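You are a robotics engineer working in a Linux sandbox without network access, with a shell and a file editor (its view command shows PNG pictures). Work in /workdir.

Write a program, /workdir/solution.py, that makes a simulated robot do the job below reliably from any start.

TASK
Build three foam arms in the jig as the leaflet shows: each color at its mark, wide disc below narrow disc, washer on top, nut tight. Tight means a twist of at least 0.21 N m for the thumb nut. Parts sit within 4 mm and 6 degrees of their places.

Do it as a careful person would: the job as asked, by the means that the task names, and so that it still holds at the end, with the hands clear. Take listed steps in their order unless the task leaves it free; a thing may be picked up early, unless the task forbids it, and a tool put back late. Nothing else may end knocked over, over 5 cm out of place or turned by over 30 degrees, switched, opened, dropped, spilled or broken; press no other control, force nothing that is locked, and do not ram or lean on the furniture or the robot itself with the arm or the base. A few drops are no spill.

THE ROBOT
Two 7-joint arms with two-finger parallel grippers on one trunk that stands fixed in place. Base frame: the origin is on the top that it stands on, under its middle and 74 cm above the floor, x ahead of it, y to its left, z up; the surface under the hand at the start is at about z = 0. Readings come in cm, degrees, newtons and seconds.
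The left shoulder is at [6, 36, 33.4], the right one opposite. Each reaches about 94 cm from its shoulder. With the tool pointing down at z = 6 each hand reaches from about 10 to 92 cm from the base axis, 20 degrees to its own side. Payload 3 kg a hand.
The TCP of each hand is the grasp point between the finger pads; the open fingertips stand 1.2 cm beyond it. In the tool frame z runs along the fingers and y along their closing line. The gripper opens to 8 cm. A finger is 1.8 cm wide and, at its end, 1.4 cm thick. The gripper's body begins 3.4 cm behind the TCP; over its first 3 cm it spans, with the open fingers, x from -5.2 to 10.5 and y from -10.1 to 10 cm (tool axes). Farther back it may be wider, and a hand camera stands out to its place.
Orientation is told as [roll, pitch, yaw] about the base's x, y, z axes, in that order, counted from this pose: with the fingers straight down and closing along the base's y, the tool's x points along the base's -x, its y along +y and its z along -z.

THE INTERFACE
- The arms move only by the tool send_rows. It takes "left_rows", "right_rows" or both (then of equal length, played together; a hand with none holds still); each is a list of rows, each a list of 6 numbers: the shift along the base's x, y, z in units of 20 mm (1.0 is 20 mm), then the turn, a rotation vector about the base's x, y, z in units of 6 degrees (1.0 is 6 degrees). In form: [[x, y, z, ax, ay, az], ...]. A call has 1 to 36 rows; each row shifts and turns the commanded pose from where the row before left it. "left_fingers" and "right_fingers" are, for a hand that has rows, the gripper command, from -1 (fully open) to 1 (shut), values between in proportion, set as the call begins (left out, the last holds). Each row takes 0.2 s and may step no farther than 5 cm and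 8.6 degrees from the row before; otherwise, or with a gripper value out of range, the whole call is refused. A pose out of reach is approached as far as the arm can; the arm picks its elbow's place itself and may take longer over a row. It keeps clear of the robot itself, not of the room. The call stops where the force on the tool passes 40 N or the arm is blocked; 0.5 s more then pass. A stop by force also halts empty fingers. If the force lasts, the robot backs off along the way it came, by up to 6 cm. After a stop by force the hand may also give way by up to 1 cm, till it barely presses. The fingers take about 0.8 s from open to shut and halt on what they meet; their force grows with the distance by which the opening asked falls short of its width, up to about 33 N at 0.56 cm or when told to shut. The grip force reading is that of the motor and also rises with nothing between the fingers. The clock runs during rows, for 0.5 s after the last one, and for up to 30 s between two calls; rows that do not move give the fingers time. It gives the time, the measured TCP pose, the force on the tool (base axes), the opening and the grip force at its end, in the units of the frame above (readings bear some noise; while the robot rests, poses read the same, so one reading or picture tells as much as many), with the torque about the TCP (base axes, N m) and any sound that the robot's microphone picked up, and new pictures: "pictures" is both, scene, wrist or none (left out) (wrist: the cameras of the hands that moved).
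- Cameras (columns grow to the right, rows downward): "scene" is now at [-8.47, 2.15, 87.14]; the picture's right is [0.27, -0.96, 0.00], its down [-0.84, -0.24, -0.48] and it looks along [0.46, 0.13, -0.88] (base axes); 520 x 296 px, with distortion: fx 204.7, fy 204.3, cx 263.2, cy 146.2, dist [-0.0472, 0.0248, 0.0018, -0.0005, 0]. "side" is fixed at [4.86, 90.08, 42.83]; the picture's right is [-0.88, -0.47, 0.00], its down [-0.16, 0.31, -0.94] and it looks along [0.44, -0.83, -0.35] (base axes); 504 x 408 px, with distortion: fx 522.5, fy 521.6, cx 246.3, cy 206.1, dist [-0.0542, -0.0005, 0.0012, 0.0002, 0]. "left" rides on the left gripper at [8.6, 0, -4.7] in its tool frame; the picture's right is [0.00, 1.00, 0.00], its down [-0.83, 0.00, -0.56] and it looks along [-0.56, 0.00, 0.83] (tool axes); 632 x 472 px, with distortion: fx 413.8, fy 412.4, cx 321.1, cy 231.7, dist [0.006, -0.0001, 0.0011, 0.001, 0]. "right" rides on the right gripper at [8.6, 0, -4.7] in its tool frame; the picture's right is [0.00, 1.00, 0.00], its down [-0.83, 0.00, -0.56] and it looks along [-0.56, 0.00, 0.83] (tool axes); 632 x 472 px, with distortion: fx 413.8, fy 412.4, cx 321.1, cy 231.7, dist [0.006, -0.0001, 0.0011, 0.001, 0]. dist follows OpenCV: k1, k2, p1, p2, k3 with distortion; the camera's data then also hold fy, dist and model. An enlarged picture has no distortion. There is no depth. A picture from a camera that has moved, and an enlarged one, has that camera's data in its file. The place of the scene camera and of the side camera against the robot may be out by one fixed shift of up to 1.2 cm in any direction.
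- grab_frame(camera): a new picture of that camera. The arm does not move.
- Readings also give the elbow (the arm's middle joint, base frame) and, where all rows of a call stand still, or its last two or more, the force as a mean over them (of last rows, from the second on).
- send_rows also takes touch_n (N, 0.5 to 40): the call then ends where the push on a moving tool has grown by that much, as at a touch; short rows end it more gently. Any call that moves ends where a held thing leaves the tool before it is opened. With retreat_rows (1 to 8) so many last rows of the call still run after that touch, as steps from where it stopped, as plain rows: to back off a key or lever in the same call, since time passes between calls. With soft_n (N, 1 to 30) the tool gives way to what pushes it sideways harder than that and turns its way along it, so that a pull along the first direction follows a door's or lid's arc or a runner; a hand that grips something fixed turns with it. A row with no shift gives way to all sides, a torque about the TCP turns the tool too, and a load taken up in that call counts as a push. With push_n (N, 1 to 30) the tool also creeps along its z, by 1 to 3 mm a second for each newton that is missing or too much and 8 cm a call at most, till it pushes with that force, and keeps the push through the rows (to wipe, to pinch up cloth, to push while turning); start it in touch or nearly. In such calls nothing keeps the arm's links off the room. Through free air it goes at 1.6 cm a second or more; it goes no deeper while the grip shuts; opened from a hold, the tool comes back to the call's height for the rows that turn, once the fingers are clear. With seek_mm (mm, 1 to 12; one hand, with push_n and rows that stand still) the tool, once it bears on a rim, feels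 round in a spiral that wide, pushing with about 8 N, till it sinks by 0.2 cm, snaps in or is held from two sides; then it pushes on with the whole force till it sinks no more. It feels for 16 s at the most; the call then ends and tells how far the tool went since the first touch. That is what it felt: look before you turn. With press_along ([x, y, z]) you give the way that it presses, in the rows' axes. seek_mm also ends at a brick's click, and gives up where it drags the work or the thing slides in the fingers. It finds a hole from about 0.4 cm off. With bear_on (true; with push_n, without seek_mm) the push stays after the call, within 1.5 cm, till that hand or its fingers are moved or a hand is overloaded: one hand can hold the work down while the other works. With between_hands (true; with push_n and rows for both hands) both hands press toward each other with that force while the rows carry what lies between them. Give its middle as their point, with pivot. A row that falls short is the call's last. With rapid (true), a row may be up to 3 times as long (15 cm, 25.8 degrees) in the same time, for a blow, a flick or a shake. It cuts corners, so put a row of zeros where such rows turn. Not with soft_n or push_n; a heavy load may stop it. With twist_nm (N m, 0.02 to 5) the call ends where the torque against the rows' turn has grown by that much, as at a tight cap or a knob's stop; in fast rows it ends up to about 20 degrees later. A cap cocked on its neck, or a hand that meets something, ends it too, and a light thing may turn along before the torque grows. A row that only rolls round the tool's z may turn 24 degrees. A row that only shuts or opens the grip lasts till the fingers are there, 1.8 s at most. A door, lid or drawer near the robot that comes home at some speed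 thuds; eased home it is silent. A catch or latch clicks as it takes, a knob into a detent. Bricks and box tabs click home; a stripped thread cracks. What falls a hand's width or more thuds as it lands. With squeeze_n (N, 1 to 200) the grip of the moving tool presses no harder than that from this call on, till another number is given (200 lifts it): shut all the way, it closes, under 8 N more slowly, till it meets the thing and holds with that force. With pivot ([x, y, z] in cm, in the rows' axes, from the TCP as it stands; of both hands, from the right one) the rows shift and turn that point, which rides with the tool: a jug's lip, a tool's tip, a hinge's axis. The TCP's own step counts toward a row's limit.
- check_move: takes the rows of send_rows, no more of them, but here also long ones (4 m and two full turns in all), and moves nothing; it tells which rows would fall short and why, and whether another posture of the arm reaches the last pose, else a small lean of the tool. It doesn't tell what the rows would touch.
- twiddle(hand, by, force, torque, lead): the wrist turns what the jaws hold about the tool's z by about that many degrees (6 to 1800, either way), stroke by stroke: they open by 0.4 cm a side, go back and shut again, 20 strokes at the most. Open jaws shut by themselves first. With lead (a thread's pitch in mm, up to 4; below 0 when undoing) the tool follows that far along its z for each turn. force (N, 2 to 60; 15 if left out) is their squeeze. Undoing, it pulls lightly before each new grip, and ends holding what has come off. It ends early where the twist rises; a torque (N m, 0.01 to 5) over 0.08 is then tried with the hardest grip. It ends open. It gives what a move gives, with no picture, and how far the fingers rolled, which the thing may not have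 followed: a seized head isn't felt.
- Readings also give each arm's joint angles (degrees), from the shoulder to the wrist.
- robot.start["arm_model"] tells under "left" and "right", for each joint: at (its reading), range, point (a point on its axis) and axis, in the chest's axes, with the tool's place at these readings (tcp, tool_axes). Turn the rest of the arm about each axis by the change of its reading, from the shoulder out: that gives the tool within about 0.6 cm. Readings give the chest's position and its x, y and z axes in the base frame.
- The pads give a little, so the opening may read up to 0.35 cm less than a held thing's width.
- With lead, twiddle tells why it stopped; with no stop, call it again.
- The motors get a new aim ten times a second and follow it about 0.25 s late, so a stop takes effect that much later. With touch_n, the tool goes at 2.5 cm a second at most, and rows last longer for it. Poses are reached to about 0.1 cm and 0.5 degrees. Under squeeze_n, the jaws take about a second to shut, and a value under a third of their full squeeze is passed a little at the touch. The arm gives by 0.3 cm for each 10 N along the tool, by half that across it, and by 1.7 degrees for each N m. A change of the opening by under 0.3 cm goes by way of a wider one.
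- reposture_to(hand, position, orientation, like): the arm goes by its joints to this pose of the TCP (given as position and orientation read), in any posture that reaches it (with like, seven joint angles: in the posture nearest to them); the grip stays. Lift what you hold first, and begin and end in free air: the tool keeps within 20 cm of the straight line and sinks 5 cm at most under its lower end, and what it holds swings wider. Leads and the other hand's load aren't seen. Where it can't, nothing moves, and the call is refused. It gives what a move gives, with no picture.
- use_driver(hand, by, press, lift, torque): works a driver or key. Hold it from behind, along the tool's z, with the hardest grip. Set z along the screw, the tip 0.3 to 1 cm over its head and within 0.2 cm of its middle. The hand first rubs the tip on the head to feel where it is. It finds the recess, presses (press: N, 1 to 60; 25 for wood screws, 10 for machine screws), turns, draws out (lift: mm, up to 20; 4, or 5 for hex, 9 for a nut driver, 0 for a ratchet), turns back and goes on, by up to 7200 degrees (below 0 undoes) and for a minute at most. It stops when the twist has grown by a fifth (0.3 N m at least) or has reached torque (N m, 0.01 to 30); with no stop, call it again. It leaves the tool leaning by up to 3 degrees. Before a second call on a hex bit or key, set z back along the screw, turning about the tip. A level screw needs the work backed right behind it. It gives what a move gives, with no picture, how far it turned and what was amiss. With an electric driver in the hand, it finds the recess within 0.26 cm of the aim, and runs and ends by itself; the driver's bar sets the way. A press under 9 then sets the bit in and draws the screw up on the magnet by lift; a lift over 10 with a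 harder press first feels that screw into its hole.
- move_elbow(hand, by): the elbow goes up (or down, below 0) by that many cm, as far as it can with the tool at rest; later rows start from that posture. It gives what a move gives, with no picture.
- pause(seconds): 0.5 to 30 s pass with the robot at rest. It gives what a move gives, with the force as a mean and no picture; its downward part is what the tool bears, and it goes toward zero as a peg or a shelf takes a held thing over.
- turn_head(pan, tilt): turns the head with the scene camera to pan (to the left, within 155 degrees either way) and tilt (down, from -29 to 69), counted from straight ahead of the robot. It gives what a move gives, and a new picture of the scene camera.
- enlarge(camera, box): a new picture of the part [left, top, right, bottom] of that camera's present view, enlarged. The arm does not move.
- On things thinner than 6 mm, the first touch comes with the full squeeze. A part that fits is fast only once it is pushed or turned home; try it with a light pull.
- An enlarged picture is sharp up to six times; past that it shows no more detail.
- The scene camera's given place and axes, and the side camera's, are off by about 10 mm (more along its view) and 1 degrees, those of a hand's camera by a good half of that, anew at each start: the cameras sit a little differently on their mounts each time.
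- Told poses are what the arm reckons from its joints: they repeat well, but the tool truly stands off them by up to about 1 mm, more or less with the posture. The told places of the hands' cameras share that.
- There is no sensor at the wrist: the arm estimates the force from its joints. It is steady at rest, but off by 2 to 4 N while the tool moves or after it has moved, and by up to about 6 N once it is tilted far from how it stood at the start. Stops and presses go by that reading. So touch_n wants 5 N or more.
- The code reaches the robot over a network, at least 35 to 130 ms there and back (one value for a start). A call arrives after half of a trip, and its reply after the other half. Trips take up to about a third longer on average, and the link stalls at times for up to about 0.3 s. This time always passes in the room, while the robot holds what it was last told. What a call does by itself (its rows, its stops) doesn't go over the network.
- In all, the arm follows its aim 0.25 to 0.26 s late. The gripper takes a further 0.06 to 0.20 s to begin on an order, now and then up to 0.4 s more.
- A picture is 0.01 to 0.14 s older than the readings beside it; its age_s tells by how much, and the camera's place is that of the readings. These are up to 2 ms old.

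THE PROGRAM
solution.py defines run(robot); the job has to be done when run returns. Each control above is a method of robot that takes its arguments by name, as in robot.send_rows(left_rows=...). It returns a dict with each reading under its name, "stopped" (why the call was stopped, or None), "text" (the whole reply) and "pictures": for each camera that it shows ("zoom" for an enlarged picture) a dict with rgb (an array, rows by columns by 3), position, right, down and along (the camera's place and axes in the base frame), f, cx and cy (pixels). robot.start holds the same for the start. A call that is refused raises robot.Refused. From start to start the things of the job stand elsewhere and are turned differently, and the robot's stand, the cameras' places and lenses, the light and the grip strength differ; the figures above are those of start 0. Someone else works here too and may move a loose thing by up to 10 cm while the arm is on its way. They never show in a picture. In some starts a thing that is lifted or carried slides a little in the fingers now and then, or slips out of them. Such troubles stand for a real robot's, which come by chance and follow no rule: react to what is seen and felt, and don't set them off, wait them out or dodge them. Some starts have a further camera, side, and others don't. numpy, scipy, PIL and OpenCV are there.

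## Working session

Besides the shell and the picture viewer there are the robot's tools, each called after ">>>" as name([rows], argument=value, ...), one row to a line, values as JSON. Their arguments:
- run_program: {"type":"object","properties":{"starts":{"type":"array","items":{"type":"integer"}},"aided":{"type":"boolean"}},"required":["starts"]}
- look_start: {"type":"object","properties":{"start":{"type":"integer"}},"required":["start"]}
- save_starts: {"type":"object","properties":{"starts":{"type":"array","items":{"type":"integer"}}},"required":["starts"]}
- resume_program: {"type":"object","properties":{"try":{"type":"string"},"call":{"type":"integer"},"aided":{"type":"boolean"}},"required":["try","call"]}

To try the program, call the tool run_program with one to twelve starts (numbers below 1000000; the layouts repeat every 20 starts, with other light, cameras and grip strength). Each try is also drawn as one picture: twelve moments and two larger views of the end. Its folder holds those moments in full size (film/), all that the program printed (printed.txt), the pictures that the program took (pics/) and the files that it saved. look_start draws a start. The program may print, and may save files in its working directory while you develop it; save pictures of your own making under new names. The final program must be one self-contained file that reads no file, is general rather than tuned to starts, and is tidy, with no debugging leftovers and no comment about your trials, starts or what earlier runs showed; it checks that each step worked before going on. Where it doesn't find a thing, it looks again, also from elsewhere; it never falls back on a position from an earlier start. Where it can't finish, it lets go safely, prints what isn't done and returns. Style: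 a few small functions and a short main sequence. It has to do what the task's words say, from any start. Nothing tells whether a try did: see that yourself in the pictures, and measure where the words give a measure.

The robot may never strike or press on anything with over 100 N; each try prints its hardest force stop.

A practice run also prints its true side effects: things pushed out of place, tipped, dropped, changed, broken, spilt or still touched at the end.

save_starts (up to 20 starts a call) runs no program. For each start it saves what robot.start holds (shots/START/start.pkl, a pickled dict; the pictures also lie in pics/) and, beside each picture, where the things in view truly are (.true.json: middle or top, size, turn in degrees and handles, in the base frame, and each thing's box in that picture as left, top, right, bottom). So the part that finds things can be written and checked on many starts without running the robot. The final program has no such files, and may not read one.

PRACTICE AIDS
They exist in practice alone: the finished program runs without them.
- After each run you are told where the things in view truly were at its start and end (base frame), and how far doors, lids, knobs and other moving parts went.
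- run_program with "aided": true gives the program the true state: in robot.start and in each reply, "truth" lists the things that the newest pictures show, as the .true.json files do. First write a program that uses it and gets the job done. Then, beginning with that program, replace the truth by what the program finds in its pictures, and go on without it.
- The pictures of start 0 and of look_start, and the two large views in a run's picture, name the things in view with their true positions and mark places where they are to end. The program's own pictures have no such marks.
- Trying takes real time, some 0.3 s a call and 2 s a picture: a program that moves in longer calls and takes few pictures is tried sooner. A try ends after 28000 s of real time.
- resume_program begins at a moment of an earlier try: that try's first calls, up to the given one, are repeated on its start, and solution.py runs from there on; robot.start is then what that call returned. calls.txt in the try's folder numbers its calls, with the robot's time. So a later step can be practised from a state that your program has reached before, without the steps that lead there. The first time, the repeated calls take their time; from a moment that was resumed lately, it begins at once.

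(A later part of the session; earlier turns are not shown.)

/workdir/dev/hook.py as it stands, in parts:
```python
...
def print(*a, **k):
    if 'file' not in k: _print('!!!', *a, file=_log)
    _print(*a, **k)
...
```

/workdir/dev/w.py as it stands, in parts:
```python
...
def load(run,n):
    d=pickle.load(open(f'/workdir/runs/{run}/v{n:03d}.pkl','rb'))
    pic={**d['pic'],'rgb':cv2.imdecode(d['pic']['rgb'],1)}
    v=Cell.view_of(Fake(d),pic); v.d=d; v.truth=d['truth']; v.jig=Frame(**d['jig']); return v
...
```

>>> run_program(starts=[102,97,98,92,86,90], aided=true)

```text
start 102: the program ran to its end; ended at 365 s after 257 calls; force stops 0; side effects: none; picture: runs/029_start102/film.png
truly, at the start (base frame, cm): arm spindle middle [19.0, 25.0, 3.6], turned 89.0 degrees; wide green foam disc middle [23.0, -38.4, 1.3], turned 67.0 degrees; narrow green foam disc middle [43.4, -16.2, 2.5], turned 151.0 degrees; thick washer middle [41.9, 33.4, 1.6], turned -75.0 degrees; arm spindle middle [25.5, 25.0, 3.6], turned 89.0 degrees; wide blue foam disc middle [32.7, -21.8, 2.5], turned -172.0 degrees; narrow blue foam disc middle [42.5, -26.8, 2.5], turned -132.0 degrees; thick washer middle [38.0, 26.6, 1.6], turned 14.0 degrees; arm spindle middle [32.0, 25.0, 3.6], turned 89.0 degrees; wide pink foam disc middle [28.2, -30.9, 2.5], turned -4.0 degrees; narrow pink foam disc middle [23.0, -19.9, 2.5], turned -14.0 degrees; thick washer middle [42.1, 10.0, 1.6], turned 4.0 degrees; thumb nut middle [19.0, 7.5, 1.9], turned -90.0 degrees; thumb nut middle [16.8, 2.0, 1.9], turned 54.0 degrees; thumb nut middle [19.8, -12.3, 1.9], turned 21.0 degrees; foam arm leaflet middle [58.2, 2.3, 13.3], turned -91.0 degrees
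truly, at the end (base frame, cm): arm spindle middle [19.0, 25.0, 3.6], turned 89.0 degrees; wide green foam disc middle [23.0, -38.4, 1.3], turned 67.0 degrees; narrow green foam disc middle [43.4, -16.2, 2.5], turned 151.0 degrees; thick washer middle [41.9, 33.4, 1.6], turned -75.0 degrees; arm spindle middle [25.5, 25.0, 3.6], turned 89.0 degrees; wide blue foam disc middle [32.7, -21.8, 2.5], turned -172.0 degrees; narrow blue foam disc middle [42.5, -26.8, 2.5], turned -132.0 degrees; thick washer middle [38.0, 26.6, 1.6], turned 14.0 degrees; arm spindle middle [32.0, 25.0, 3.6], turned 89.0 degrees; wide pink foam disc middle [28.2, -30.9, 2.5], turned -4.0 degrees; narrow pink foam disc middle [23.0, -19.9, 2.5], turned -14.0 degrees; thick washer middle [42.1, 10.0, 1.6], turned 4.0 degrees; thumb nut middle [41.1, 17.1, 1.9], turned -15.0 degrees; thumb nut middle [16.8, 2.0, 1.9], turned 54.0 degrees; thumb nut middle [41.0, 1.0, 1.9], turned 151.0 degrees

start 97: the program ran to its end; ended at 455 s after 300 calls; force stops 0; side effects: none; picture: runs/029_start97/film.png
truly, at the start (base frame, cm): arm spindle middle [24.0, 40.0, 3.6], turned 89.0 degrees; wide green foam disc middle [22.5, -21.2, 2.1], turned -165.0 degrees; narrow green foam disc middle [44.1, 1.1, 2.5], turned -156.0 degrees; thick washer middle [43.3, 44.0, 1.6], turned 20.0 degrees; arm spindle middle [30.5, 40.0, 3.6], turned 89.0 degrees; wide blue foam disc middle [35.0, -4.5, 2.5], turned -90.0 degrees; narrow blue foam disc middle [51.3, -13.3, 2.5], turned 19.0 degrees; thick washer middle [47.1, 36.7, 1.6], turned 26.0 degrees; arm spindle middle [37.0, 40.0, 3.6], turned 89.0 degrees; wide pink foam disc middle [33.6, -19.9, 2.5], turned -19.0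 degrees; narrow pink foam disc middle [23.4, -7.3, 2.5], turned 110.0 degrees; thick washer middle [45.5, 31.8, 1.6], turned -90.0 degrees; thumb nut middle [22.1, 25.9, 1.9], turned 40.0 degrees; thumb nut middle [24.0, 15.0, 1.9], turned -90.0 degrees; thumb nut middle [24.0, 7.5, 1.9], turned -90.0 degrees; foam arm leaflet middle [63.0, 15.0, 13.3], turned -90.0 degrees
truly, at the end (base frame, cm): arm spindle middle [24.0, 40.0, 3.6], turned 89.0 degrees; wide green foam disc middle [22.5, -21.2, 2.1], turned -165.0 degrees; narrow green foam disc middle [44.1, 1.1, 2.5], turned -156.0 degrees; thick washer middle [43.3, 44.0, 1.6], turned 20.0 degrees; arm spindle middle [30.5, 40.0, 3.6], turned 89.0 degrees; wide blue foam disc middle [35.0, -4.5, 2.5], turned -90.0 degrees; narrow blue foam disc middle [51.3, -13.3, 2.5], turned 19.0 degrees; thick washer middle [47.1, 36.7, 1.6], turned 26.0 degrees; arm spindle middle [37.0, 40.0, 3.6], turned 89.0 degrees; wide pink foam disc middle [33.6, -19.9, 2.5], turned -19.0 degrees; narrow pink foam disc middle [23.4, -7.3, 2.5], turned 110.0 degrees; thick washer middle [45.5, 31.8, 1.6], turned -90.0 degrees; thumb nut middle [22.1, 25.9, 1.9], turned 40.0 degrees; thumb nut middle [42.0, -16.0, 1.9], turned 30.0 degrees; thumb nut middle [24.0, 7.5, 1.9], turned -90.0 degrees

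start 98: the program ran to its end; ended at 185 s after 139 calls; force stops 0; side effects: arms nut1 is still touched; picture: runs/029_start98/film.png
truly, at the start (base frame, cm): arm spindle middle [24.0, 25.0, 3.6], turned 89.0 degrees; wide green foam disc middle [25.7, -34.0, 2.5], turned 71.0 degrees; narrow green foam disc middle [47.3, -18.2, 2.5], turned 56.0 degrees; thick washer middle [48.5, 30.8, 1.6], turned 129.0 degrees; arm spindle middle [30.5, 25.0, 3.6], turned 89.0 degrees; wide blue foam disc middle [33.6, -21.6, 2.5], turned -64.0 degrees; narrow blue foam disc middle [43.3, -32.8, 2.5], turned 43.0 degrees; thick washer middle [45.5, 23.4, 1.6], turned -90.0 degrees; arm spindle middle [37.0, 25.0, 3.6], turned 89.0 degrees; wide pink foam disc middle [35.0, -29.0, 2.5], turned -90.0 degrees; narrow pink foam disc middle [22.9, -20.1, 2.5], turned -121.0 degrees; thick washer middle [43.1, 18.2, 1.6], turned 31.0 degrees; thumb nut middle [25.6, 4.9, 1.9], turned 37.0 degrees; thumb nut middle [24.0, 0.0, 1.9], turned -90.0 degrees; thumb nut middle [22.4, -8.2, 1.9], turned 176.0 degrees; foam arm leaflet middle [63.0, 0.0, 13.3], turned -90.0 degrees
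truly, at the end (base frame, cm): arm spindle middle [24.0, 25.0, 3.6], turned 89.0 degrees; wide green foam disc middle [25.7, -34.0, 2.5], turned 71.0 degrees; narrow green foam disc middle [47.3, -18.2, 2.5], turned 56.0 degrees; thick washer middle [48.5, 30.8, 1.6], turned 129.0 degrees; arm spindle middle [30.5, 25.0, 3.6], turned 89.0 degrees; wide blue foam disc middle [33.6, -21.6, 2.5], turned -64.0 degrees; narrow blue foam disc middle [43.3, -32.8, 2.5], turned 43.0 degrees; thick washer middle [45.5, 23.4, 1.6], turned -90.0 degrees; arm spindle middle [37.0, 25.0, 3.6], turned 89.0 degrees; wide pink foam disc middle [35.0, -29.0, 2.5], turned -90.0 degrees; narrow pink foam disc middle [22.9, -20.1, 2.5], turned -121.0 degrees; thick washer middle [43.1, 18.2, 1.6], turned 31.0 degrees; thumb nut middle [25.6, 4.9, 1.9], turned 37.0 degrees; thumb nut middle [37.3, -0.6, 43.3], turned 0.0 degrees; thumb nut middle [22.4, -8.2, 1.9], turned 176.0 degrees; arm jig middle [35.0, 0.0, 2.8], turned -90.0 degrees
At 181 s: reposture_to was refused: it found no way there; nothing moved.
At 182 s: reposture_to was refused: it found no way there; nothing moved.
At 183 s: reposture_to was refused: it found no way there; nothing moved.
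At 184 s: reposture_to was refused: it found no way there; nothing moved.
Traceback (most recent call last):
  File "solution.py", line 1840, in run
    try: _run(_R(robot))
         ~~~~^^^^^^^^^^^
  File "solution.py", line 1883, in _go
    insist(cell, _ready, tries=4)
    ~~~~~~^^^^^^^^^^^^^^^^^^^^^^^
  File "solution.py", line 1723, in insist
    return action(cell, *arguments)
  File "solution.py", line 1855, in _ready
    carry_over(cell, 'blue', 'nut')
    ~~~~~~~~~~^^^^^^^^^^^^^^^^^^^^^
  File "solution.py", line 1475, in carry_over
    travel(cell, cell.arm, route.joints)
    ~~~~~~^^^^^^^^^^^^^^^^^^^^^^^^^^^^^^
  File "solution.py", line 1027, in travel
    cell.call('reposture_to', hand=arm.name, position=place.tolist(),
    ~~~~~~~~~^^^^^^^^^^^^^^^^^^^^^^^^^^^^^^^^^^^^^^^^^^^^^^^^^^^^^^^^
  File "solution.py", line 813, in call
    raise Setback(f'{control} was refused: {refusal}') from None
<run_path>.Setback: reposture_to was refused: it found no way there; nothing moved

start 92: the program ran to its end; ended at 421 s after 323 calls; force stops 0; side effects: arms nut0 is still touched; picture: runs/029_start92/film.png
truly, at the start (base frame, cm): arm spindle middle [24.0, 20.0, 3.6], turned 89.0 degrees; wide green foam disc middle [21.7, -36.7, 2.5], turned -62.0 degrees; narrow green foam disc middle [48.6, -22.2, 2.5], turned -164.0 degrees; thick washer middle [48.3, 29.5, 1.6], turned 100.0 degrees; arm spindle middle [30.5, 20.0, 3.6], turned 89.0 degrees; wide blue foam disc middle [37.3, -22.6, 2.5], turned 85.0 degrees; narrow blue foam disc middle [43.0, -33.9, 2.5], turned -172.0 degrees; thick washer middle [44.8, 19.8, 1.6], turned -136.0 degrees; arm spindle middle [37.0, 20.0, 3.6], turned 89.0 degrees; wide pink foam disc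 middle [33.1, -39.5, 2.5], turned 15.0 degrees; narrow pink foam disc middle [30.3, -27.5, 2.5], turned -42.0 degrees; thick washer middle [44.3, 7.0, 1.6], turned 14.0 degrees; thumb nut middle [25.1, 4.5, 1.9], turned -93.0 degrees; thumb nut middle [27.0, -5.8, 1.9], turned -38.0 degrees; thumb nut middle [24.0, -19.1, 1.9], turned -36.0 degrees; foam arm leaflet middle [63.0, -5.0, 13.3], turned -90.0 degrees
truly, at the end (base frame, cm): arm spindle middle [24.0, 20.0, 3.6], turned 89.0 degrees; wide green foam disc middle [21.7, -36.7, 2.5], turned -62.0 degrees; narrow green foam disc middle [48.6, -22.2, 2.5], turned -164.0 degrees; thick washer middle [48.3, 29.5, 1.6], turned 100.0 degrees; arm spindle middle [30.5, 20.0, 3.6], turned 89.0 degrees; wide blue foam disc middle [37.3, -22.6, 2.5], turned 85.0 degrees; narrow blue foam disc middle [43.0, -33.9, 2.5], turned -172.0 degrees; thick washer middle [44.8, 19.8, 1.6], turned -136.0 degrees; arm spindle middle [37.0, 20.0, 3.6], turned 89.0 degrees; wide pink foam disc middle [33.1, -39.5, 2.5], turned 15.0 degrees; narrow pink foam disc middle [30.3, -27.5, 2.5], turned -42.0 degrees; thick washer middle [44.3, 7.0, 1.6], turned 14.0 degrees; thumb nut middle [38.3, -4.3, 42.6], turned 180.0 degrees; thumb nut middle [26.8, -6.2, 1.9], turned -37.0 degrees; thumb nut middle [24.0, -19.1, 1.9], turned -36.0 degrees; arm jig middle [35.0, -5.0, 2.8], turned -90.0 degrees
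At 252 s: the nut is no longer where it was.
At 335 s: the nut is no longer where it was.
At 418 s: reposture_to was refused: it found no way there; nothing moved.
At 419 s: reposture_to was refused: it found no way there; nothing moved.
At 420 s: reposture_to was refused: it found no way there; nothing moved.
At 421 s: reposture_to was refused: it found no way there; nothing moved.
Traceback (most recent call last):
  File "solution.py", line 1840, in run
    try: _run(_R(robot))
         ~~~~^^^^^^^^^^^
  File "solution.py", line 1883, in _go
    insist(cell, _ready, tries=4)
    ~~~~~~^^^^^^^^^^^^^^^^^^^^^^^
  File "solution.py", line 1723, in insist
    return action(cell, *arguments)
  File "solution.py", line 1855, in _ready
    carry_over(cell, 'blue', 'nut')
    ~~~~~~~~~~^^^^^^^^^^^^^^^^^^^^^
  File "solution.py", line 1475, in carry_over
    travel(cell, cell.arm, route.joints)
    ~~~~~~^^^^^^^^^^^^^^^^^^^^^^^^^^^^^^
  File "solution.py", line 1027, in travel
    cell.call('reposture_to', hand=arm.name, position=place.tolist(),
    ~~~~~~~~~^^^^^^^^^^^^^^^^^^^^^^^^^^^^^^^^^^^^^^^^^^^^^^^^^^^^^^^^
  File "solution.py", line 813, in call
    raise Setback(f'{control} was refused: {refusal}') from None
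<run_path>.Setback: reposture_to was refused: it found no way there; nothing moved

start 86: the program ran to its end; ended at 181 s after 141 calls; force stops 0; side effects: arms nut2 is still touched; picture: runs/029_start86/film.png
truly, at the start (base frame, cm): arm spindle middle [24.0, 30.0, 3.6], turned 89.0 degrees; wide green foam disc middle [24.2, -24.7, 2.5], turned -123.0 degrees; narrow green foam disc middle [44.0, -15.0, 2.5], turned -173.0 degrees; thick washer middle [45.2, 37.8, 1.6], turned 170.0 degrees; arm spindle middle [30.5, 30.0, 3.6], turned 89.0 degrees; wide blue foam disc middle [36.0, -15.6, 2.5], turned 77.0 degrees; narrow blue foam disc middle [48.8, -28.6, 2.5], turned -49.0 degrees; thick washer middle [49.2, 21.9, 1.6], turned 2.0 degrees; arm spindle middle [37.0, 30.0, 3.6], turned 89.0 degrees; wide pink foam disc middle [33.0, -30.8, 2.2], turned -4.0 degrees; narrow pink foam disc middle [21.5, -9.3, 2.5], turned 47.0 degrees; thick washer middle [49.2, 16.9, 1.6], turned 178.0 degrees; thumb nut middle [21.5, 9.9, 1.9], turned -122.0 degrees; thumb nut middle [26.7, 7.1, 1.9], turned -36.0 degrees; thumb nut middle [26.8, -0.8, 1.9], turned 34.0 degrees; foam arm leaflet middle [63.4, 9.5, 13.3], turned -89.0 degrees
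truly, at the end (base frame, cm): arm spindle middle [24.0, 30.0, 3.6], turned 89.0 degrees; wide green foam disc middle [24.2, -24.7, 2.5], turned -123.0 degrees; narrow green foam disc middle [44.0, -15.0, 2.5], turned -173.0 degrees; thick washer middle [45.2, 37.8, 1.6], turned 170.0 degrees; arm spindle middle [30.5, 30.0, 3.6], turned 89.0 degrees; wide blue foam disc middle [36.0, -15.6, 2.5], turned 77.0 degrees; narrow blue foam disc middle [48.8, -28.6, 2.5], turned -49.0 degrees; thick washer middle [49.2, 21.9, 1.6], turned 2.0 degrees; arm spindle middle [37.0, 30.0, 3.6], turned 89.0 degrees; wide pink foam disc middle [33.0, -30.8, 2.2], turned -4.0 degrees; narrow pink foam disc middle [21.5, -9.3, 2.5], turned 47.0 degrees; thick washer middle [49.2, 16.9, 1.6], turned 178.0 degrees; thumb nut middle [21.5, 9.9, 1.9], turned -123.0 degrees; thumb nut middle [26.7, 7.1, 1.9], turned -36.0 degrees; thumb nut middle [37.5, 3.4, 43.1], turned 180.0 degrees; arm jig middle [35.0, 5.0, 2.8], turned -90.0 degrees
At 178 s: reposture_to was refused: it found no way there; nothing moved.
At 179 s: reposture_to was refused: it found no way there; nothing moved.
At 180 s: reposture_to was refused: it found no way there; nothing moved.
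At 181 s: reposture_to was refused: it found no way there; nothing moved.
Traceback (most recent call last):
  File "solution.py", line 1840, in run
    try: _run(_R(robot))
         ~~~~^^^^^^^^^^^
  File "solution.py", line 1883, in _go
    insist(cell, _ready, tries=4)
    ~~~~~~^^^^^^^^^^^^^^^^^^^^^^^
  File "solution.py", line 1723, in insist
    return action(cell, *arguments)
  File "solution.py", line 1855, in _ready
    carry_over(cell, 'blue', 'nut')
    ~~~~~~~~~~^^^^^^^^^^^^^^^^^^^^^
  File "solution.py", line 1475, in carry_over
    travel(cell, cell.arm, route.joints)
    ~~~~~~^^^^^^^^^^^^^^^^^^^^^^^^^^^^^^
  File "solution.py", line 1027, in travel
    cell.call('reposture_to', hand=arm.name, position=place.tolist(),
    ~~~~~~~~~^^^^^^^^^^^^^^^^^^^^^^^^^^^^^^^^^^^^^^^^^^^^^^^^^^^^^^^^
  File "solution.py", line 813, in call
    raise Setback(f'{control} was refused: {refusal}') from None
<run_path>.Setback: reposture_to was refused: it found no way there; nothing moved

start 90: the program ran to its end; ended at 247 s after 183 calls; force stops 0; side effects: arms nut1 is still touched; picture: runs/029_start90/film.png
truly, at the start (base frame, cm): arm spindle middle [19.0, 25.0, 3.6], turned 89.0 degrees; wide green foam disc middle [22.5, -29.9, 2.5], turned 100.0 degrees; narrow green foam disc middle [40.7, -16.0, 2.5], turned -175.0 degrees; thick washer middle [38.4, 35.4, 1.4], turned 143.0 degrees; arm spindle middle [25.5, 25.0, 3.6], turned 89.0 degrees; wide blue foam disc middle [34.1, -20.0, 2.5], turned 3.0 degrees; narrow blue foam disc middle [46.2, -32.5, 2.5], turned -88.0 degrees; thick washer middle [38.8, 19.5, 1.6], turned 31.0 degrees; arm spindle middle [32.0, 25.0, 3.6], turned 89.0 degrees; wide pink foam disc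 middle [33.4, -33.8, 2.5], turned -72.0 degrees; narrow pink foam disc middle [20.7, -15.4, 2.5], turned -176.0 degrees; thick washer middle [38.1, 10.4, 1.6], turned -23.0 degrees; thumb nut middle [19.0, 7.5, 1.9], turned -90.0 degrees; thumb nut middle [21.5, 2.4, 1.9], turned -27.0 degrees; thumb nut middle [21.5, -8.4, 1.9], turned 147.0 degrees; foam arm leaflet middle [58.0, 0.0, 13.3], turned -90.0 degrees
truly, at the end (base frame, cm): arm spindle middle [19.0, 25.0, 3.6], turned 89.0 degrees; wide green foam disc middle [22.5, -29.9, 2.5], turned 100.0 degrees; narrow green foam disc middle [40.7, -16.0, 2.5], turned -175.0 degrees; thick washer middle [38.4, 35.4, 1.4], turned 143.0 degrees; arm spindle middle [25.5, 25.0, 3.6], turned 89.0 degrees; wide blue foam disc middle [34.1, -20.0, 2.5], turned 3.0 degrees; narrow blue foam disc middle [46.2, -32.5, 2.5], turned -88.0 degrees; thick washer middle [38.8, 19.5, 1.6], turned 31.0 degrees; arm spindle middle [32.0, 25.0, 3.6], turned 89.0 degrees; wide pink foam disc middle [33.4, -33.8, 2.5], turned -72.0 degrees; narrow pink foam disc middle [20.7, -15.4, 2.5], turned -176.0 degrees; thick washer middle [38.1, 10.4, 1.6], turned -23.0 degrees; thumb nut middle [19.0, 7.5, 1.9], turned -90.0 degrees; thumb nut middle [32.1, -0.5, 43.3], turned 0.0 degrees; thumb nut middle [21.5, -8.4, 1.9], turned 147.0 degrees; arm jig middle [30.0, 0.0, 2.8], turned -90.0 degrees
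At 244 s: reposture_to was refused: it found no way there; nothing moved.
At 245 s: reposture_to was refused: it found no way there; nothing moved.
At 246 s: reposture_to was refused: it found no way there; nothing moved.
At 247 s: reposture_to was refused: it found no way there; nothing moved.
Traceback (most recent call last):
  File "solution.py", line 1840, in run
    try: _run(_R(robot))
         ~~~~^^^^^^^^^^^
  File "solution.py", line 1883, in _go
    insist(cell, _ready, tries=4)
    ~~~~~~^^^^^^^^^^^^^^^^^^^^^^^
  File "solution.py", line 1723, in insist
    return action(cell, *arguments)
  File "solution.py", line 1855, in _ready
    carry_over(cell, 'blue', 'nut')
    ~~~~~~~~~~^^^^^^^^^^^^^^^^^^^^^
  File "solution.py", line 1475, in carry_over
    travel(cell, cell.arm, route.joints)
    ~~~~~~^^^^^^^^^^^^^^^^^^^^^^^^^^^^^^
  File "solution.py", line 1027, in travel
    cell.call('reposture_to', hand=arm.name, position=place.tolist(),
    ~~~~~~~~~^^^^^^^^^^^^^^^^^^^^^^^^^^^^^^^^^^^^^^^^^^^^^^^^^^^^^^^^
  File "solution.py", line 813, in call
    raise Setback(f'{control} was refused: {refusal}') from None
<run_path>.Setback: reposture_to was refused: it found no way there; nothing moved
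```

```bash
cd /workdir && cp keep/solution_026.py solution.py; for d in runs/029_*; do echo == $d; grep "FLIP\|READY\|DROP\|FORCE\|!!!\|Error\|END" $d/log.txt | sed -E "s/ +/ /g; s/array//g" | cut -c1-110 | head -30; done
```

```text
== runs/029_start102
 110.4 READY left [-0.02 -0.01 0.69] (([-0.01, -0.02, 23.26]), 0)
 110.4 FORCE
 168.0 FLIP begin left [ 0.09 -0.06 0.65] [-0. 0. 1.]
 186.0 FLIP end right [0.03 0. 0.68] [ 0. 0. -1.]
 190.7 READY right [-0.09 -0.08 0.57] (([-0.01, -0.02, 23.46]), 1)
 193.5 DROP [(([-10.01, -6.52, 1.86]), 0)]
 223.4 READY right [ 0.06 -0.05 0.8 ] (([ 0.09, 0.08, 23.16]), 1)
 226.2 DROP [(([-10.01, -6.02, 1.86]), 0), (([ -3.51, -17.42, 1.86]), 0)]
 259.5 READY right [-0.04 -0.06 0.79] (([-0.01, 0.08, 23.16]), 0)
 259.5 FORCE
 311.4 READY left [-0.01 -0. 0.82] (([-0.01, -0.02, 23.16]), 0)
 314.8 DROP [(([10.09, 17.08, 1.86]), 180), (([-10.01, -4.12, 1.86]), 0)]
 347.6 READY right [-0.04 -0.05 0.71] (([-0.01, 0.08, 23.26]), 0)
 365.3 END cpu 66 calls 257
== runs/029_start86
 98.2 READY left [ 0.01 -0.07 0.76] (([-0.01, -0.02, 23.16]), 0)
 98.2 FORCE
 155.6 FLIP begin right [ 0.04 -0.07 0.71] [-0.02 -0. 1. ]
 176.4 FLIP end left [0.07 0. 0.73] [-0.01 -0. -1. ]
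!!! At 178 s: reposture_to was refused: it found no way there; nothing moved.
!!! At 179 s: reposture_to was refused: it found no way there; nothing moved.
!!! At 180 s: reposture_to was refused: it found no way there; nothing moved.
!!! At 181 s: reposture_to was refused: it found no way there; nothing moved.
!!! Traceback (most recent call last):
 180.8 END cpu 44 calls 141
== runs/029_start90
 105.5 READY right [-0.01 0.02 0.77] (([-0.05, -0.03, 23.14]), 0)
 105.5 FORCE
 163.0 FLIP begin left [-0.11 -0.03 0.74] [ 0.02 -0. 1. ]
 180.3 FLIP end right [0.01 0. 0.82] [ 0.01 -0.01 -1. ]
 185.1 READY right [-0.06 -0.03 0.64] (([-0.05, -0.03, 23.34]), 1)
 188.0 DROP [(([10.65, -9.23, 1.84]), 180)]
 224.2 FLIP begin right [0. 0. 0.75] [-0.02 -0.01 1. ]
 242.5 FLIP end left [0.07 0. 0.75] [-0. 0. -1.]
!!! At 244 s: reposture_to was refused: it found no way there; nothing moved.
!!! At 245 s: reposture_to was refused: it found no way there; nothing moved.
!!! At 246 s: reposture_to was refused: it found no way there; nothing moved.
!!! At 247 s: reposture_to was refused: it found no way there; nothing moved.
!!! Traceback (most recent call last):
 247.0 END cpu 43 calls 183
== runs/029_start92
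 97.6 READY right [-0.09 0.08 0.66] (([ 0.04, 0.08, 23.25]), 0)
 97.6 FORCE
 147.3 FLIP begin left [-0.07 -0.02 0.84] [ 0.02 -0. 1. ]
 163.9 FLIP end right [-0. 0. 0.76] [-0. -0. -1.]
 168.5 READY right [0. 0.04 0.84] (([ 0.04, -0.02, 23.05]), 2)
 171.8 DROP [(([-10.96, -6.72, 1.85]), 180)]
 204.6 FLIP begin left [-0.12 -0. 0.86] [ 0.01 -0. 1. ]
 221.6 FLIP end right [0.03 0. 0.77] [ 0. -0. -1.]
 226.1 READY right [0.05 0.06 0.89] (([ 0.04, -0.02, 23.05]), 2)
 228.8 DROP [(([-11.06, -7.42, 1.85]), 180)]
!!! At 252 s: the nut is no longer where it was.
 267.6 FLIP begin left [-0.09 -0.03 0.83] [0.03 0. 1. ]
 285.6 FLIP end right [0.04 0. 0.8 ] [ 0. 0. -1.]
 290.1 READY right [0.06 0.03 0.93] (([ 0.04, -0.02, 22.95]), 2)
 290.1 FORCE
!!! At 335 s: the nut is no longer where it was.
 348.2 FLIP begin left [-0.16 -0.03 0.85] [ 0.01 -0. 1. ]
 364.6 FLIP end right [0.04 0. 0.76] [ 0. 0. -1.]
 369.1 READY right [0.03 0.07 0.85] (([ 0.04, 0.08, 23.05]), 2)
 371.8 DROP [(([9.84, 1.58, 1.85]), 180)]
 397.2 FLIP begin right [-0.02 0.12 0.66] [-0.01 -0. 1. ]
 416.8 FLIP end left [0.01 0. 0.81] [ 0. 0.01 -1. ]
!!! At 418 s: reposture_to was refused: it found no way there; nothing moved.
!!! At 419 s: reposture_to was refused: it found no way there; nothing moved.
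!!! At 420 s: reposture_to was refused: it found no way there; nothing moved.
!!! At 421 s: reposture_to was refused: it found no way there; nothing moved.
!!! Traceback (most recent call last):
 421.2 END cpu 68 calls 323
== runs/029_start97
 114.9 READY right [ 0. -0.01 0.73] (([ 0.02, 0.03, 23.16]), 1)
 114.9 FORCE
 182.6 FLIP begin left [-0.02 0.06 0.73] [-0.01 0. 1. ]
 202.6 FLIP end right [0.06 0. 0.76] [ 0. 0. -1.]
 206.1 READY right [0.1 0.01 0.78] (([ 0.02, 0.03, 23.06]), 1)
 208.8 DROP [(([-9.78, 6.53, 1.86]), 0)]
 252.5 READY right [ 0.03 -0.01 0.72] (([-0.08, 0.13, 23.26]), 0)
 255.6 DROP [(([9.02, 7.53, 1.86]), 0)]
 295.1 READY right [ 0.03 -0. 0.72] (([ 0.02, 0.03, 23.26]), 0)
 295.1 FORCE
 360.5 FLIP begin left [ 0.03 -0.02 0.8 ] [-0. -0. 1.]
 384.0 FLIP end right [0.02 0. 0.75] [ 0. 0. -1.]
 387.5 READY right [ 0.04 -0. 0.75] (([ 0.02, 0.03, 23.26]), 0)
 390.3 DROP [(([-10.08, -2.97, 1.86]), 0)]
 436.4 READY right [-0.02 -0.03 0.7 ] (([ 0.12, 0.13, 23.26]), 1)
 454.7 END cpu 71 calls 300
== runs/029_start98
 99.7 READY left [-0.04 0.03 0.76] (([-0.03, -0.06, 23.18]), 1)
 99.7 FORCE
 158.9 FLIP begin right [0.09 0.04 0.73] [-0. 0. 1.]
 179.8 FLIP end left [-0.07 0. 0.81] [-0.01 0.01 -1. ]
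!!! At 181 s: reposture_to was refused: it found no way there; nothing moved.
!!! At 182 s: reposture_to was refused: it found no way there; nothing moved.
!!! At 183 s: reposture_to was refused: it found no way there; nothing moved.
!!! At 184 s: reposture_to was refused: it found no way there; nothing moved.
!!! Traceback (most recent call last):
 184.5 END cpu 40 calls 139
```

```bash
cd /workdir; for s in 86 90; do n=$(grep -n "REFUSED" runs/029_start$s/log.txt | head -1 | cut -d: -f1); sed -n "$((n-9)),$((n+4))p" runs/029_start$s/log.txt | sed -E "s/ Mz.*//; s/ cpu.*//; s/array//g; s/ +/ /g; s/\{.*\} \[/[/" | cut -c1-190; echo; done; grep -A1 "FLIP end right" runs/029_start92/log.txt | grep repost | cut -c1-110 | head -2;  grep -A1 -h "FORCE\|repost l" runs/029_start9[07]/log.txt | grep -B1 -A1 "36.0\|35.9" | grep "repost l" | cut -c1-110 | head -8; python3 -c "
import pickle;m=pickle.load(open('shots/0/start.pkl','rb'))['arm_model'];print(m['left']['range'],m['right']['range'])"
```

```text
 161.6 measure_held v78 nut [43.96 0.76 36.1 ] tilt 88.7 sh 0.74 ERR [ 0.06 0.06 -0. ] truetilt 90 intool [0.08 0.06 0.77] [-0.04 -0. 1. ]
 166.6 #127 repost l 0 [44.15, 10.55, 35.93] q [ 15 -11 -7 151 95 86 -95] F [-0.3, -1.3, 1.0]
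 167.6 #128 send_r l 2 [44.06, 5.5, 35.91] q [ 19 -9 -2 149 102 81 -95] F [-1.6, -0.1, 2.1]
 169.8 #129 send_r l 7 [44.08, 1.5, 36.09] q [ 21 -7 1 146 107 78 -96] F [-0.2, -0.5, 1.6]
 171.4 #130 send_r l 1 [44.04, 1.49, 36.12] q [ 21 -7 1 146 107 78 -96] F [-1.9, -0.7, 2.5]
 172.4 #131 send_r r 1 [44.01, 0.0, 36.06] q [ 20 -8 5 146 110 74 -6] F [0.7, 1.2, 0.0]
 173.3 #132 send_r r 2 [44.04, -9.02, 36.05] q [ 18 -12 -7 151 98 81 -4] F [0.9, 1.1, 0.0]
 176.4 #133 repost r 0 [32.89, -36.05, 72.97] q [ 0 -30 0 85 0 125 0] F [0.9, -0.3, 0.4]
 176.4 FLIP end left [0.07 0. 0.73] [-0.01 -0. -1. ]
 176.4 REFUSED reposture_to {'hand': 'left', 'position': ([36., 5., 24.]), 'orientation': ([-0.2, -0.3, 45.1]), 'like': ([ 46.1, -12.4, 0. , 147.5, -0.5, 44.7, 91.5])}
 177.5 #135 send_r l 2 [40.75, 2.95, 39.61] q [ 21 -18 1 152 106 76 -91] F [-0.3, -1.2, 1.3]
!!! At 178 s: reposture_to was refused: it found no way there; nothing moved.
 177.5 REFUSED reposture_to {'hand': 'left', 'position': ([36., 5., 24.]), 'orientation': ([-0.2, -0.3, 45.1]), 'like': ([ 46.1, -12.4, 0. , 147.5, -0.5, 44.7, 91.5])}
 178.6 #137 send_r l 2 [37.67, 4.26, 43.18] q [ 19 -29 3 156 106 76 -84] F [-0.4, -0.9, 1.5]

 227.2 measure_held v92 nut [39.04 0.78 36.03] tilt 88.3 sh 0.84 ERR [0.04 0.08 0.03] truetilt 90 intool [ 0.06 -0.03 0.76] [-0.03 -0.01 1. ]
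 230.8 #169 repost l 0 [38.87, 10.51, 36.31] q [ 17 -24 -6 161 97 78 -92] F [1.8, -0.6, -0.5]
 231.8 #170 send_r l 2 [38.88, 5.52, 36.13] q [ 21 -21 0 158 105 74 -94] F [3.0, 0.6, -0.6]
 234.0 #171 send_r l 7 [39.08, 1.55, 36.1] q [ 24 -18 3 155 111 70 -95] F [4.1, 0.4, -2.1]
 235.2 #172 send_r l 1 [39.11, 1.53, 36.07] q [ 24 -18 3 155 111 70 -95] F [4.2, 0.3, -2.3]
 236.3 #173 send_r r 1 [38.95, 0.0, 36.05] q [ 28 -15 1 153 112 71 -187] F [-0.3, -3.6, 0.2]
 237.3 #174 send_r r 2 [38.95, -8.99, 36.04] q [ 21 -22 -7 160 99 79 -184] F [-0.9, -3.5, 1.3]
 242.5 #175 repost r 0 [32.82, -36.05, 72.91] q [ 0 -30 0 85 0 125 0] F [2.0, 0.4, -0.6]
 242.5 FLIP end left [0.07 0. 0.75] [-0. 0. -1.]
 242.5 REFUSED reposture_to {'hand': 'left', 'position': ([31., 0., 24.]), 'orientation': ([ 0.2, -0.2, 44.6]), 'like': ([ 54.7, -11. , 0.6, 145.9, -0.1, 45.3, 99.9])}
 243.6 #177 send_r l 2 [35.68, 0.95, 39.77] q [ 26 -28 6 158 113 66 -89] F [2.6, 1.8, -3.3]
!!! At 244 s: reposture_to was refused: it found no way there; nothing moved.
 243.6 REFUSED reposture_to {'hand': 'left', 'position': ([31., 0., 24.]), 'orientation': ([ 0.2, -0.2, 44.6]), 'like': ([ 54.7, -11. , 0.6, 145.9, -0.1, 45.3, 99.9])}
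 244.7 #179 send_r l 2 [32.41, 0.28, 43.43] q [ 29 -37 8 160 114 62 -82] F [4.6, 0.1, -2.4]

 168.5    #129 repost r 0 {} [35.97, -4.96, 24.0] q [  45  -12    0  147    0   45 -180] F [-1.2, -1.1, -1.9] 
 226.1    #169 repost r 0 {} [35.97, -5.04, 24.03] q [  44  -12    2  147    0   45 -179] F [-0.7, -0.3, -1.2]
 112.6    #89 repost l 0 {} [38.98, 10.54, 36.16] q [ 16 -22  -6 160  96  81 -93] F [2.1, 0.1, -1.1] Mz 0.01 w
 166.6    #125 repost l 0 {} [38.97, -0.03, 36.07] q [ 30 -15  -1 153 113  71  -7] F [3.0, 0.9, -1.2] Mz -0.23
  18.0    #10 repost l 0 {} [36.79, 26.57, 17.8] q [  18  -23   -1  169   -1   34 -102] F [-0.9, -0.7, 0.6] Mz
  21.3    #12 repost l 0 {} [15.88, 62.88, 45.32] q [  -2  -67  -49  131  -16  108 -100] F [-0.5, -1.0, 1.3] M
 124.2    #89 repost l 0 {} [44.04, 10.33, 36.02] q [ 15 -13  -6 151  96  83  -4] F [-1.9, 0.2, 4.7] Mz 0.25 w
 187.2    #129 repost l 0 {} [44.01, -0.03, 36.0] q [ 20  -8   5 146 110  74 -96] F [-0.9, -0.3, 3.1] Mz 0.04 
 304.2    #210 repost l 0 {} [44.05, 10.4, 36.0] q [ 15 -13  -6 151  96  83  -4] F [-1.0, 0.2, 5.2] Mz 0.22 w 
 366.3    #249 repost l 0 {} [43.97, -0.01, 36.04] q [ 20  -8   5 146 110  74 -96] F [-1.6, -0.3, 4.1] Mz 0.07
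[[-164.0, 164.0], [-99.0, 99.0], [-164.0, 164.0], [6.0, 174.0], [-164.0, 164.0], [-33.0, 179.0], [-209.0, 119.0]] [[-164.0, 164.0], [-99.0, 99.0], [-164.0, 164.0], [6.0, 174.0], [-164.0, 164.0], [-33.0, 179.0], [-209.0, 119.0]]
```

```bash
cd /workdir && ls src dev keep && wc -l src/* && cmp solution.py keep/solution_026.py && echo same
```

```text
dev:
audit.py
audit2.py
base.py
build.sh
c1.py
data.py
e1.py
e10.py
e11.py
e12.py
e2.py
e3.py
e4.py
e5.py
e6.py
e7.py
e8.py
e9.py
ed.py
ex.py
h_audit.py
h_flip.py
h_sp.py
h_tq.py
h_tw.py
hook.py
k2.py
kin.py
lg.sh
mk.sh
mock.py
mockall.sh
mont.py
n1.py
n10.py
n11.py
n12.py
n13.py
n14.py
n15.py
n16.py
n17.py
n18.py
n19.py
n2.py
n20.py
n21.py
n22.py
n23.py
n24.py
n25.py
n26.py
n27.py
n28.py
n29.py
n3.py
n30.py
n31.py
n32.py
n33.py
n34.py
n35.py
n36.py
n37.py
n38.py
n39.py
n4.py
n40.py
n41.py
n42.py
n5.py
n6.py
n7.py
n8.py
n9.py
pk.py
st.py
t1.py
t10.py
t2.py
t3.py
t4.py
t5.py
t6.py
t7.py
t8.py
t9.py
u1.py
u2.py
u3.py
v.py
w.py

keep:
solution_026.py

src:
a_base.py
b_vision.py
c_things.py
d_arm.py
e_cell.py
f_task.py
   72 src/a_base.py
  162 src/b_vision.py
  384 src/c_things.py
  156 src/d_arm.py
  269 src/e_cell.py
  712 src/f_task.py
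 1755 total
same
```

```bash
cd /workdir && cat src/a_*.py src/b_*.py
```

```text
"""Builds three foam arms in the jig: spindles, wide discs, narrow discs, washers, nuts.

Lengths are in cm and angles in degrees. A pose is a position and a matrix of axes.
"""
import contextlib
import copy
import itertools
from dataclasses import dataclass

import cv2
import numpy as np
from scipy.ndimage import gaussian_filter1d, maximum_filter
from scipy.sparse.csgraph import dijkstra
from scipy.spatial.transform import Rotation

X, Y, UP = np.eye(3)
TOOL_DOWN = np.diag([-1.0, 1.0, -1.0])

# The kit. Heights count from the table; a spindle's stations count from its middle.
BOARD_TOP, PLATE_TOP, SOCKET_TOP, TIP_TOP = 1.2, 2.0, 4.4, 18.0
FLOORS = (  # the jig's plate, the board and the table: top, half depth, half width
    (PLATE_TOP, 4.5, 13.5), (BOARD_TOP, 17, 35), (0, 500, 500))
SOCKET_PITCH, LABEL_X, LEAFLET_LEAN = 9.0, -3.92, 31.0
FOOT, SLEEVE = (0.57, -8.0, -5.2), (1.09, -5.2, 0.5)  # radius, from, to
COLLAR, THREAD = (1.59, 0.5, 0.9), (0.37, 0.9, 7.7)
THREAD_LEAD, NUT_WHEEL, NUT_BOSS = 0.125, 1.0, 0.8  # the wheel's height, the radius of the boss under it
ROUND = {  # kind: radius, height
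    'wide green disc': (2.9, 2.5), 'narrow green disc': (2.4, 2.5),
    'wide blue disc': (2.6, 2.5), 'narrow blue disc': (2.1, 2.5),
    'wide pink disc': (2.3, 2.5), 'narrow pink disc': (1.8, 2.5),
    'washer': (1.6, 0.8), 'nut': (1.41, 1.4),
}
STEPS = {  # the leaflet's steps in order, with the height of each seated part's middle
    'spindle': 10.0, 'wide {} disc': 12.15, 'narrow {} disc': 14.65, 'washer': 16.3, 'nut': 17.4,
}
COLOURS = ('green', 'blue', 'pink')
CHROMA = {'green': (-0.72, -0.59), 'blue': (-0.72, 0.34), 'pink': (0.66, 0.24), 'grey': (0.0, 0.0)}


class Setback(Exception):
    """A step did not work and may be tried again."""


# ---------------------------------------------------------------- geometry

def unit(v):
    return v / np.maximum(np.linalg.norm(v, axis=-1, keepdims=True), 1e-9)


def turn(vector):
    """The matrix of a rotation vector."""
    return Rotation.from_rotvec(vector, degrees=True).as_matrix()


def turn_of(matrix):
    """The rotation vector of a matrix."""
    return Rotation.from_matrix(matrix).as_rotvec(degrees=True)


def angle(a, b):
    return np.degrees(np.arccos(np.clip(unit(a) @ unit(b), -1, 1)))


def swing(a, b):
    """The least rotation that takes direction a to direction b."""
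    return turn(unit(np.cross(a, b)) * angle(a, b))


def pointing_down(yaw, pitch=0.0):
    """Tool axes; a positive pitch raises the camera's side of the hand."""
    return turn(UP * yaw) @ turn(Y * pitch) @ TOOL_DOWN


# ---------------------------------------------------------------- pictures and edge fits

class View:
    """A picture with its camera. `mount` corrects the told camera pose, in camera axes."""

    def __init__(self, picture, mount, cast):
        self.rgb = np.float32(picture['rgb'])
        self.told = (np.array(picture['position'], float),
                     np.array([picture['right'], picture['down'], picture['along']], float).T)
        self.focal = np.array([picture['f'], picture.get('fy', picture['f'])])
        self.middle = np.array([picture['cx'], picture['cy']])
        self.dist = picture.get('dist', np.zeros(5))
        self.cast = cast
        self.hidden = np.zeros(self.rgb.shape[:2], np.uint8)
        self.set_mount(mount)

    def set_mount(self, mount):
        (place, axes), self.mount = self.told, mount
        self.eye, self.axes = place + axes @ mount[:3], axes @ turn(mount[3:6])

    def project(self, points):
        local = (points - self.eye) @ self.axes
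        flat = np.clip(local[..., :2] / np.maximum(local[..., 2:], 0.1), -3, 3)
        x, y = flat[..., 0], flat[..., 1]
        k1, k2, p1, p2 = self.dist[:4]
        r2 = np.minimum(x * x + y * y, 1.5)
        gain = 1 + r2 * (k1 + r2 * k2) + 2 * (p1 * y + p2 * x)
        return np.stack([x * gain + p2 * r2, y * gain + p1 * r2], -1) * self.focal + self.middle

    def on_level(self, point, z):
        """The point on the same line of sight at another height."""
        return self.eye + (point - self.eye) * (z - self.eye[2]) / (point[2] - self.eye[2])

    def hide(self, points):
        cv2.fillConvexPoly(self.hidden, cv2.convexHull(np.int32(self.project(points))), 1)

    def scale(self, point):
        """Pixels per cm at a point."""
        return self.focal[0] / max((point - self.eye) @ self.axes[:, 2], 1.0)

    def area(self, point, radius):
        """The part of the picture, in its own proportions, that holds a ball round a point."""
        size = np.array(self.hidden.shape[::-1])
        half = np.clip(radius * self.scale(point) / size[1], 1 / 10, 1 / 2) * size
        middle = np.clip(self.project(point), half, size - half)
        return [int(round(edge)) for edge in (*(middle - half), *(middle + half))]

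    def shows(self, pixels):
        """Which pixels lie in the picture and not behind the fingers."""
        column, row = np.moveaxis(np.int32(np.round(pixels)), -1, 0)
        height, width = self.hidden.shape
        inside = (column > 1) & (column < width - 2) & (row > 1) & (row < height - 2)
        return inside & (self.hidden[row * inside, column * inside] == 0)

    def sample(self, pixels, image=None):
        grid = np.float32(pixels).reshape(-1, pixels.shape[-2], 2)
        image = self.rgb if image is None else image
        values = cv2.remap(image, grid, None, cv2.INTER_LINEAR, borderMode=cv2.BORDER_REPLICATE)
        return values.reshape(pixels.shape[:-1] + image.shape[2:])

    def chroma(self, rgb):
        """Log red and log blue against green, less the camera's colour cast."""
        log = np.log(rgb + 6)
        return log[..., [0, 2]] - log[..., 1:2] - self.cast


CONTRAST = np.float32([[0.33, 0.34, 0.33], [0.9, -0.9, 0], [0, -0.9, 0.9]]).T


def edge_profiles(view, pixels, normals, reach):
    """Edge strength at steps of half a pixel across an outline."""
    steps = np.arange(-np.ceil(reach) - 3, np.ceil(reach) + 3.1, 0.5)
    tangents = normals[:, ::-1] * [1, -1]
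    across = pixels[:, None] + steps[:, None] * normals[:, None]
    rgb = np.mean([view.sample(across + side * tangents[:, None]) for side in (-1.5, 0, 1.5)], 0)
    slope = gaussian_filter1d(rgb @ CONTRAST, 2.0, axis=1, order=1, mode='nearest')
    return steps, 2 * np.linalg.norm(slope, axis=2) / (rgb.mean((1, 2))[:, None] + 15)


def find_edges(view, points, tangents, reach):
    """For outline points: the pixel of the edge next to each, its normal and its strength."""
    pixels = view.project(points)
    normals = unit(view.project(points + 0.01 * tangents) - pixels)[:, ::-1] * [1, -1]
    reach = max(reach * view.scale(points.mean(0)), 1.5)
    steps, strength = edge_profiles(view, pixels, normals, reach)
    before, here, after = strength[:, :-2], strength[:, 1:-1], strength[:, 2:]
    steps = steps[1:-1]
    peaks = (here >= before) & (here > after) & (np.abs(steps) <= reach)
    merit = peaks * np.sqrt(here) * np.exp(-0.7 * (steps / reach) ** 2)
    best = np.arange(len(points)), merit.argmax(1)
    bend = np.minimum(before[best] - 2 * here[best] + after[best], -1e-9)
    offset = steps[best[1]] + np.clip(0.25 * (before[best] - after[best]) / bend, -0.25, 0.25)
    found = pixels + offset[:, None] * normals
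    return found, normals, here[best] * peaks[best] * view.shows(found)


NEAR_SEARCH = (0.35, 0.25, 0.15, 0.08, 0.05)
MIDDLE_SEARCH, WIDE_SEARCH = (0.5,) + NEAR_SEARCH, (0.8, 0.5, 0.3, 0.15, 0.08)


def fit(views, outline, guess, spread, reaches):
    """Moves a model until its outline lies on the pictures' edges.

    outline(values, view) gives points, tangents and how well each can be seen. `spread`
    is how far each value may be from the guess, `reaches` how far each pass seeks edges.
    Returns the values and, for each view, the share of the outline that lies on an edge.
    """
    guess, spread = np.array(guess, float), np.array(spread, float)
    values, nudges = guess.copy(), np.diag(spread * 1e-3)
    for reach in reaches:
        slopes, misses, weights, slacks, shares = [], [], [], [], []
        for view in views:
            points, tangents, plain = outline(values, view)
            pixels = view.project(points)
            use = (plain > 0) & view.shows(pixels)
            if use.sum() < 8:
                shares.append(0.0)
                continue
            found, normals, strength = find_edges(view, points[use], tangents[use], reach)
            scale = view.scale(points[use].mean(0))
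            moved = [view.project(outline(values + nudge, view)[0][use]) for nudge in nudges]
            slopes.append(((moved - pixels[use]) * normals).sum(2).T * 1e3)
            misses.append(((found - pixels[use]) * normals).sum(1))
            weights.append(np.clip(strength / 0.04, 0, 1) ** 2 * plain[use])
            slacks.append(np.full(use.sum(), max(0.3 * reach * scale, 0.6)))
            shares.append(weights[-1] @ (abs(misses[-1]) < 0.7 + 0.025 * scale) / plain[use].sum())
        if not slopes:
            break
        slope, miss, weight, slack = map(np.concatenate, (slopes, misses, weights, slacks))
        step = np.zeros(len(values))
        for _ in range(6):
            trust = weight / (1 + ((miss - slope @ step) / slack) ** 2) ** 2 / (2 * slack) ** 2
            step = np.linalg.solve(slope.T * trust @ slope + np.eye(len(values)),
                                   slope.T * trust @ miss + (guess - values) / spread)
        values = values + step * spread
    return values, shares


def segment(start, end, count):
    """Points and tangents along a straight edge, short of its ends."""
    start, end = np.array(start, float), np.array(end, float)
    points = start + np.linspace(0.1, 0.9, count)[:, None] * (end - start)
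    return points, np.tile(unit(end - start), (count, 1))


def rectangle(x, y, z, half_x, half_y, count):
    corners = [(x + a * half_x, y + b * half_y, z) for a, b in ((1, 1), (-1, 1), (-1, -1), (1, -1))]
    return [segment(corners[i - 1], corners[i], count) for i in range(4)]


def joined(pieces):
    return tuple(map(np.concatenate, zip(*pieces)))


def ground_plan(view, middle, half_x, half_y, step, yaw=0.0):
    """Grid points on a level plane, and the picture's colour at each."""
    along_x, along_y = np.meshgrid(np.arange(-half_x, half_x + 1e-6, step),
                                   np.arange(-half_y, half_y + 1e-6, step), indexing='ij')
    points = middle + np.dstack([along_x, along_y, 0 * along_x]) @ turn(UP * yaw).T
    return points, view.sample(view.project(points))
```

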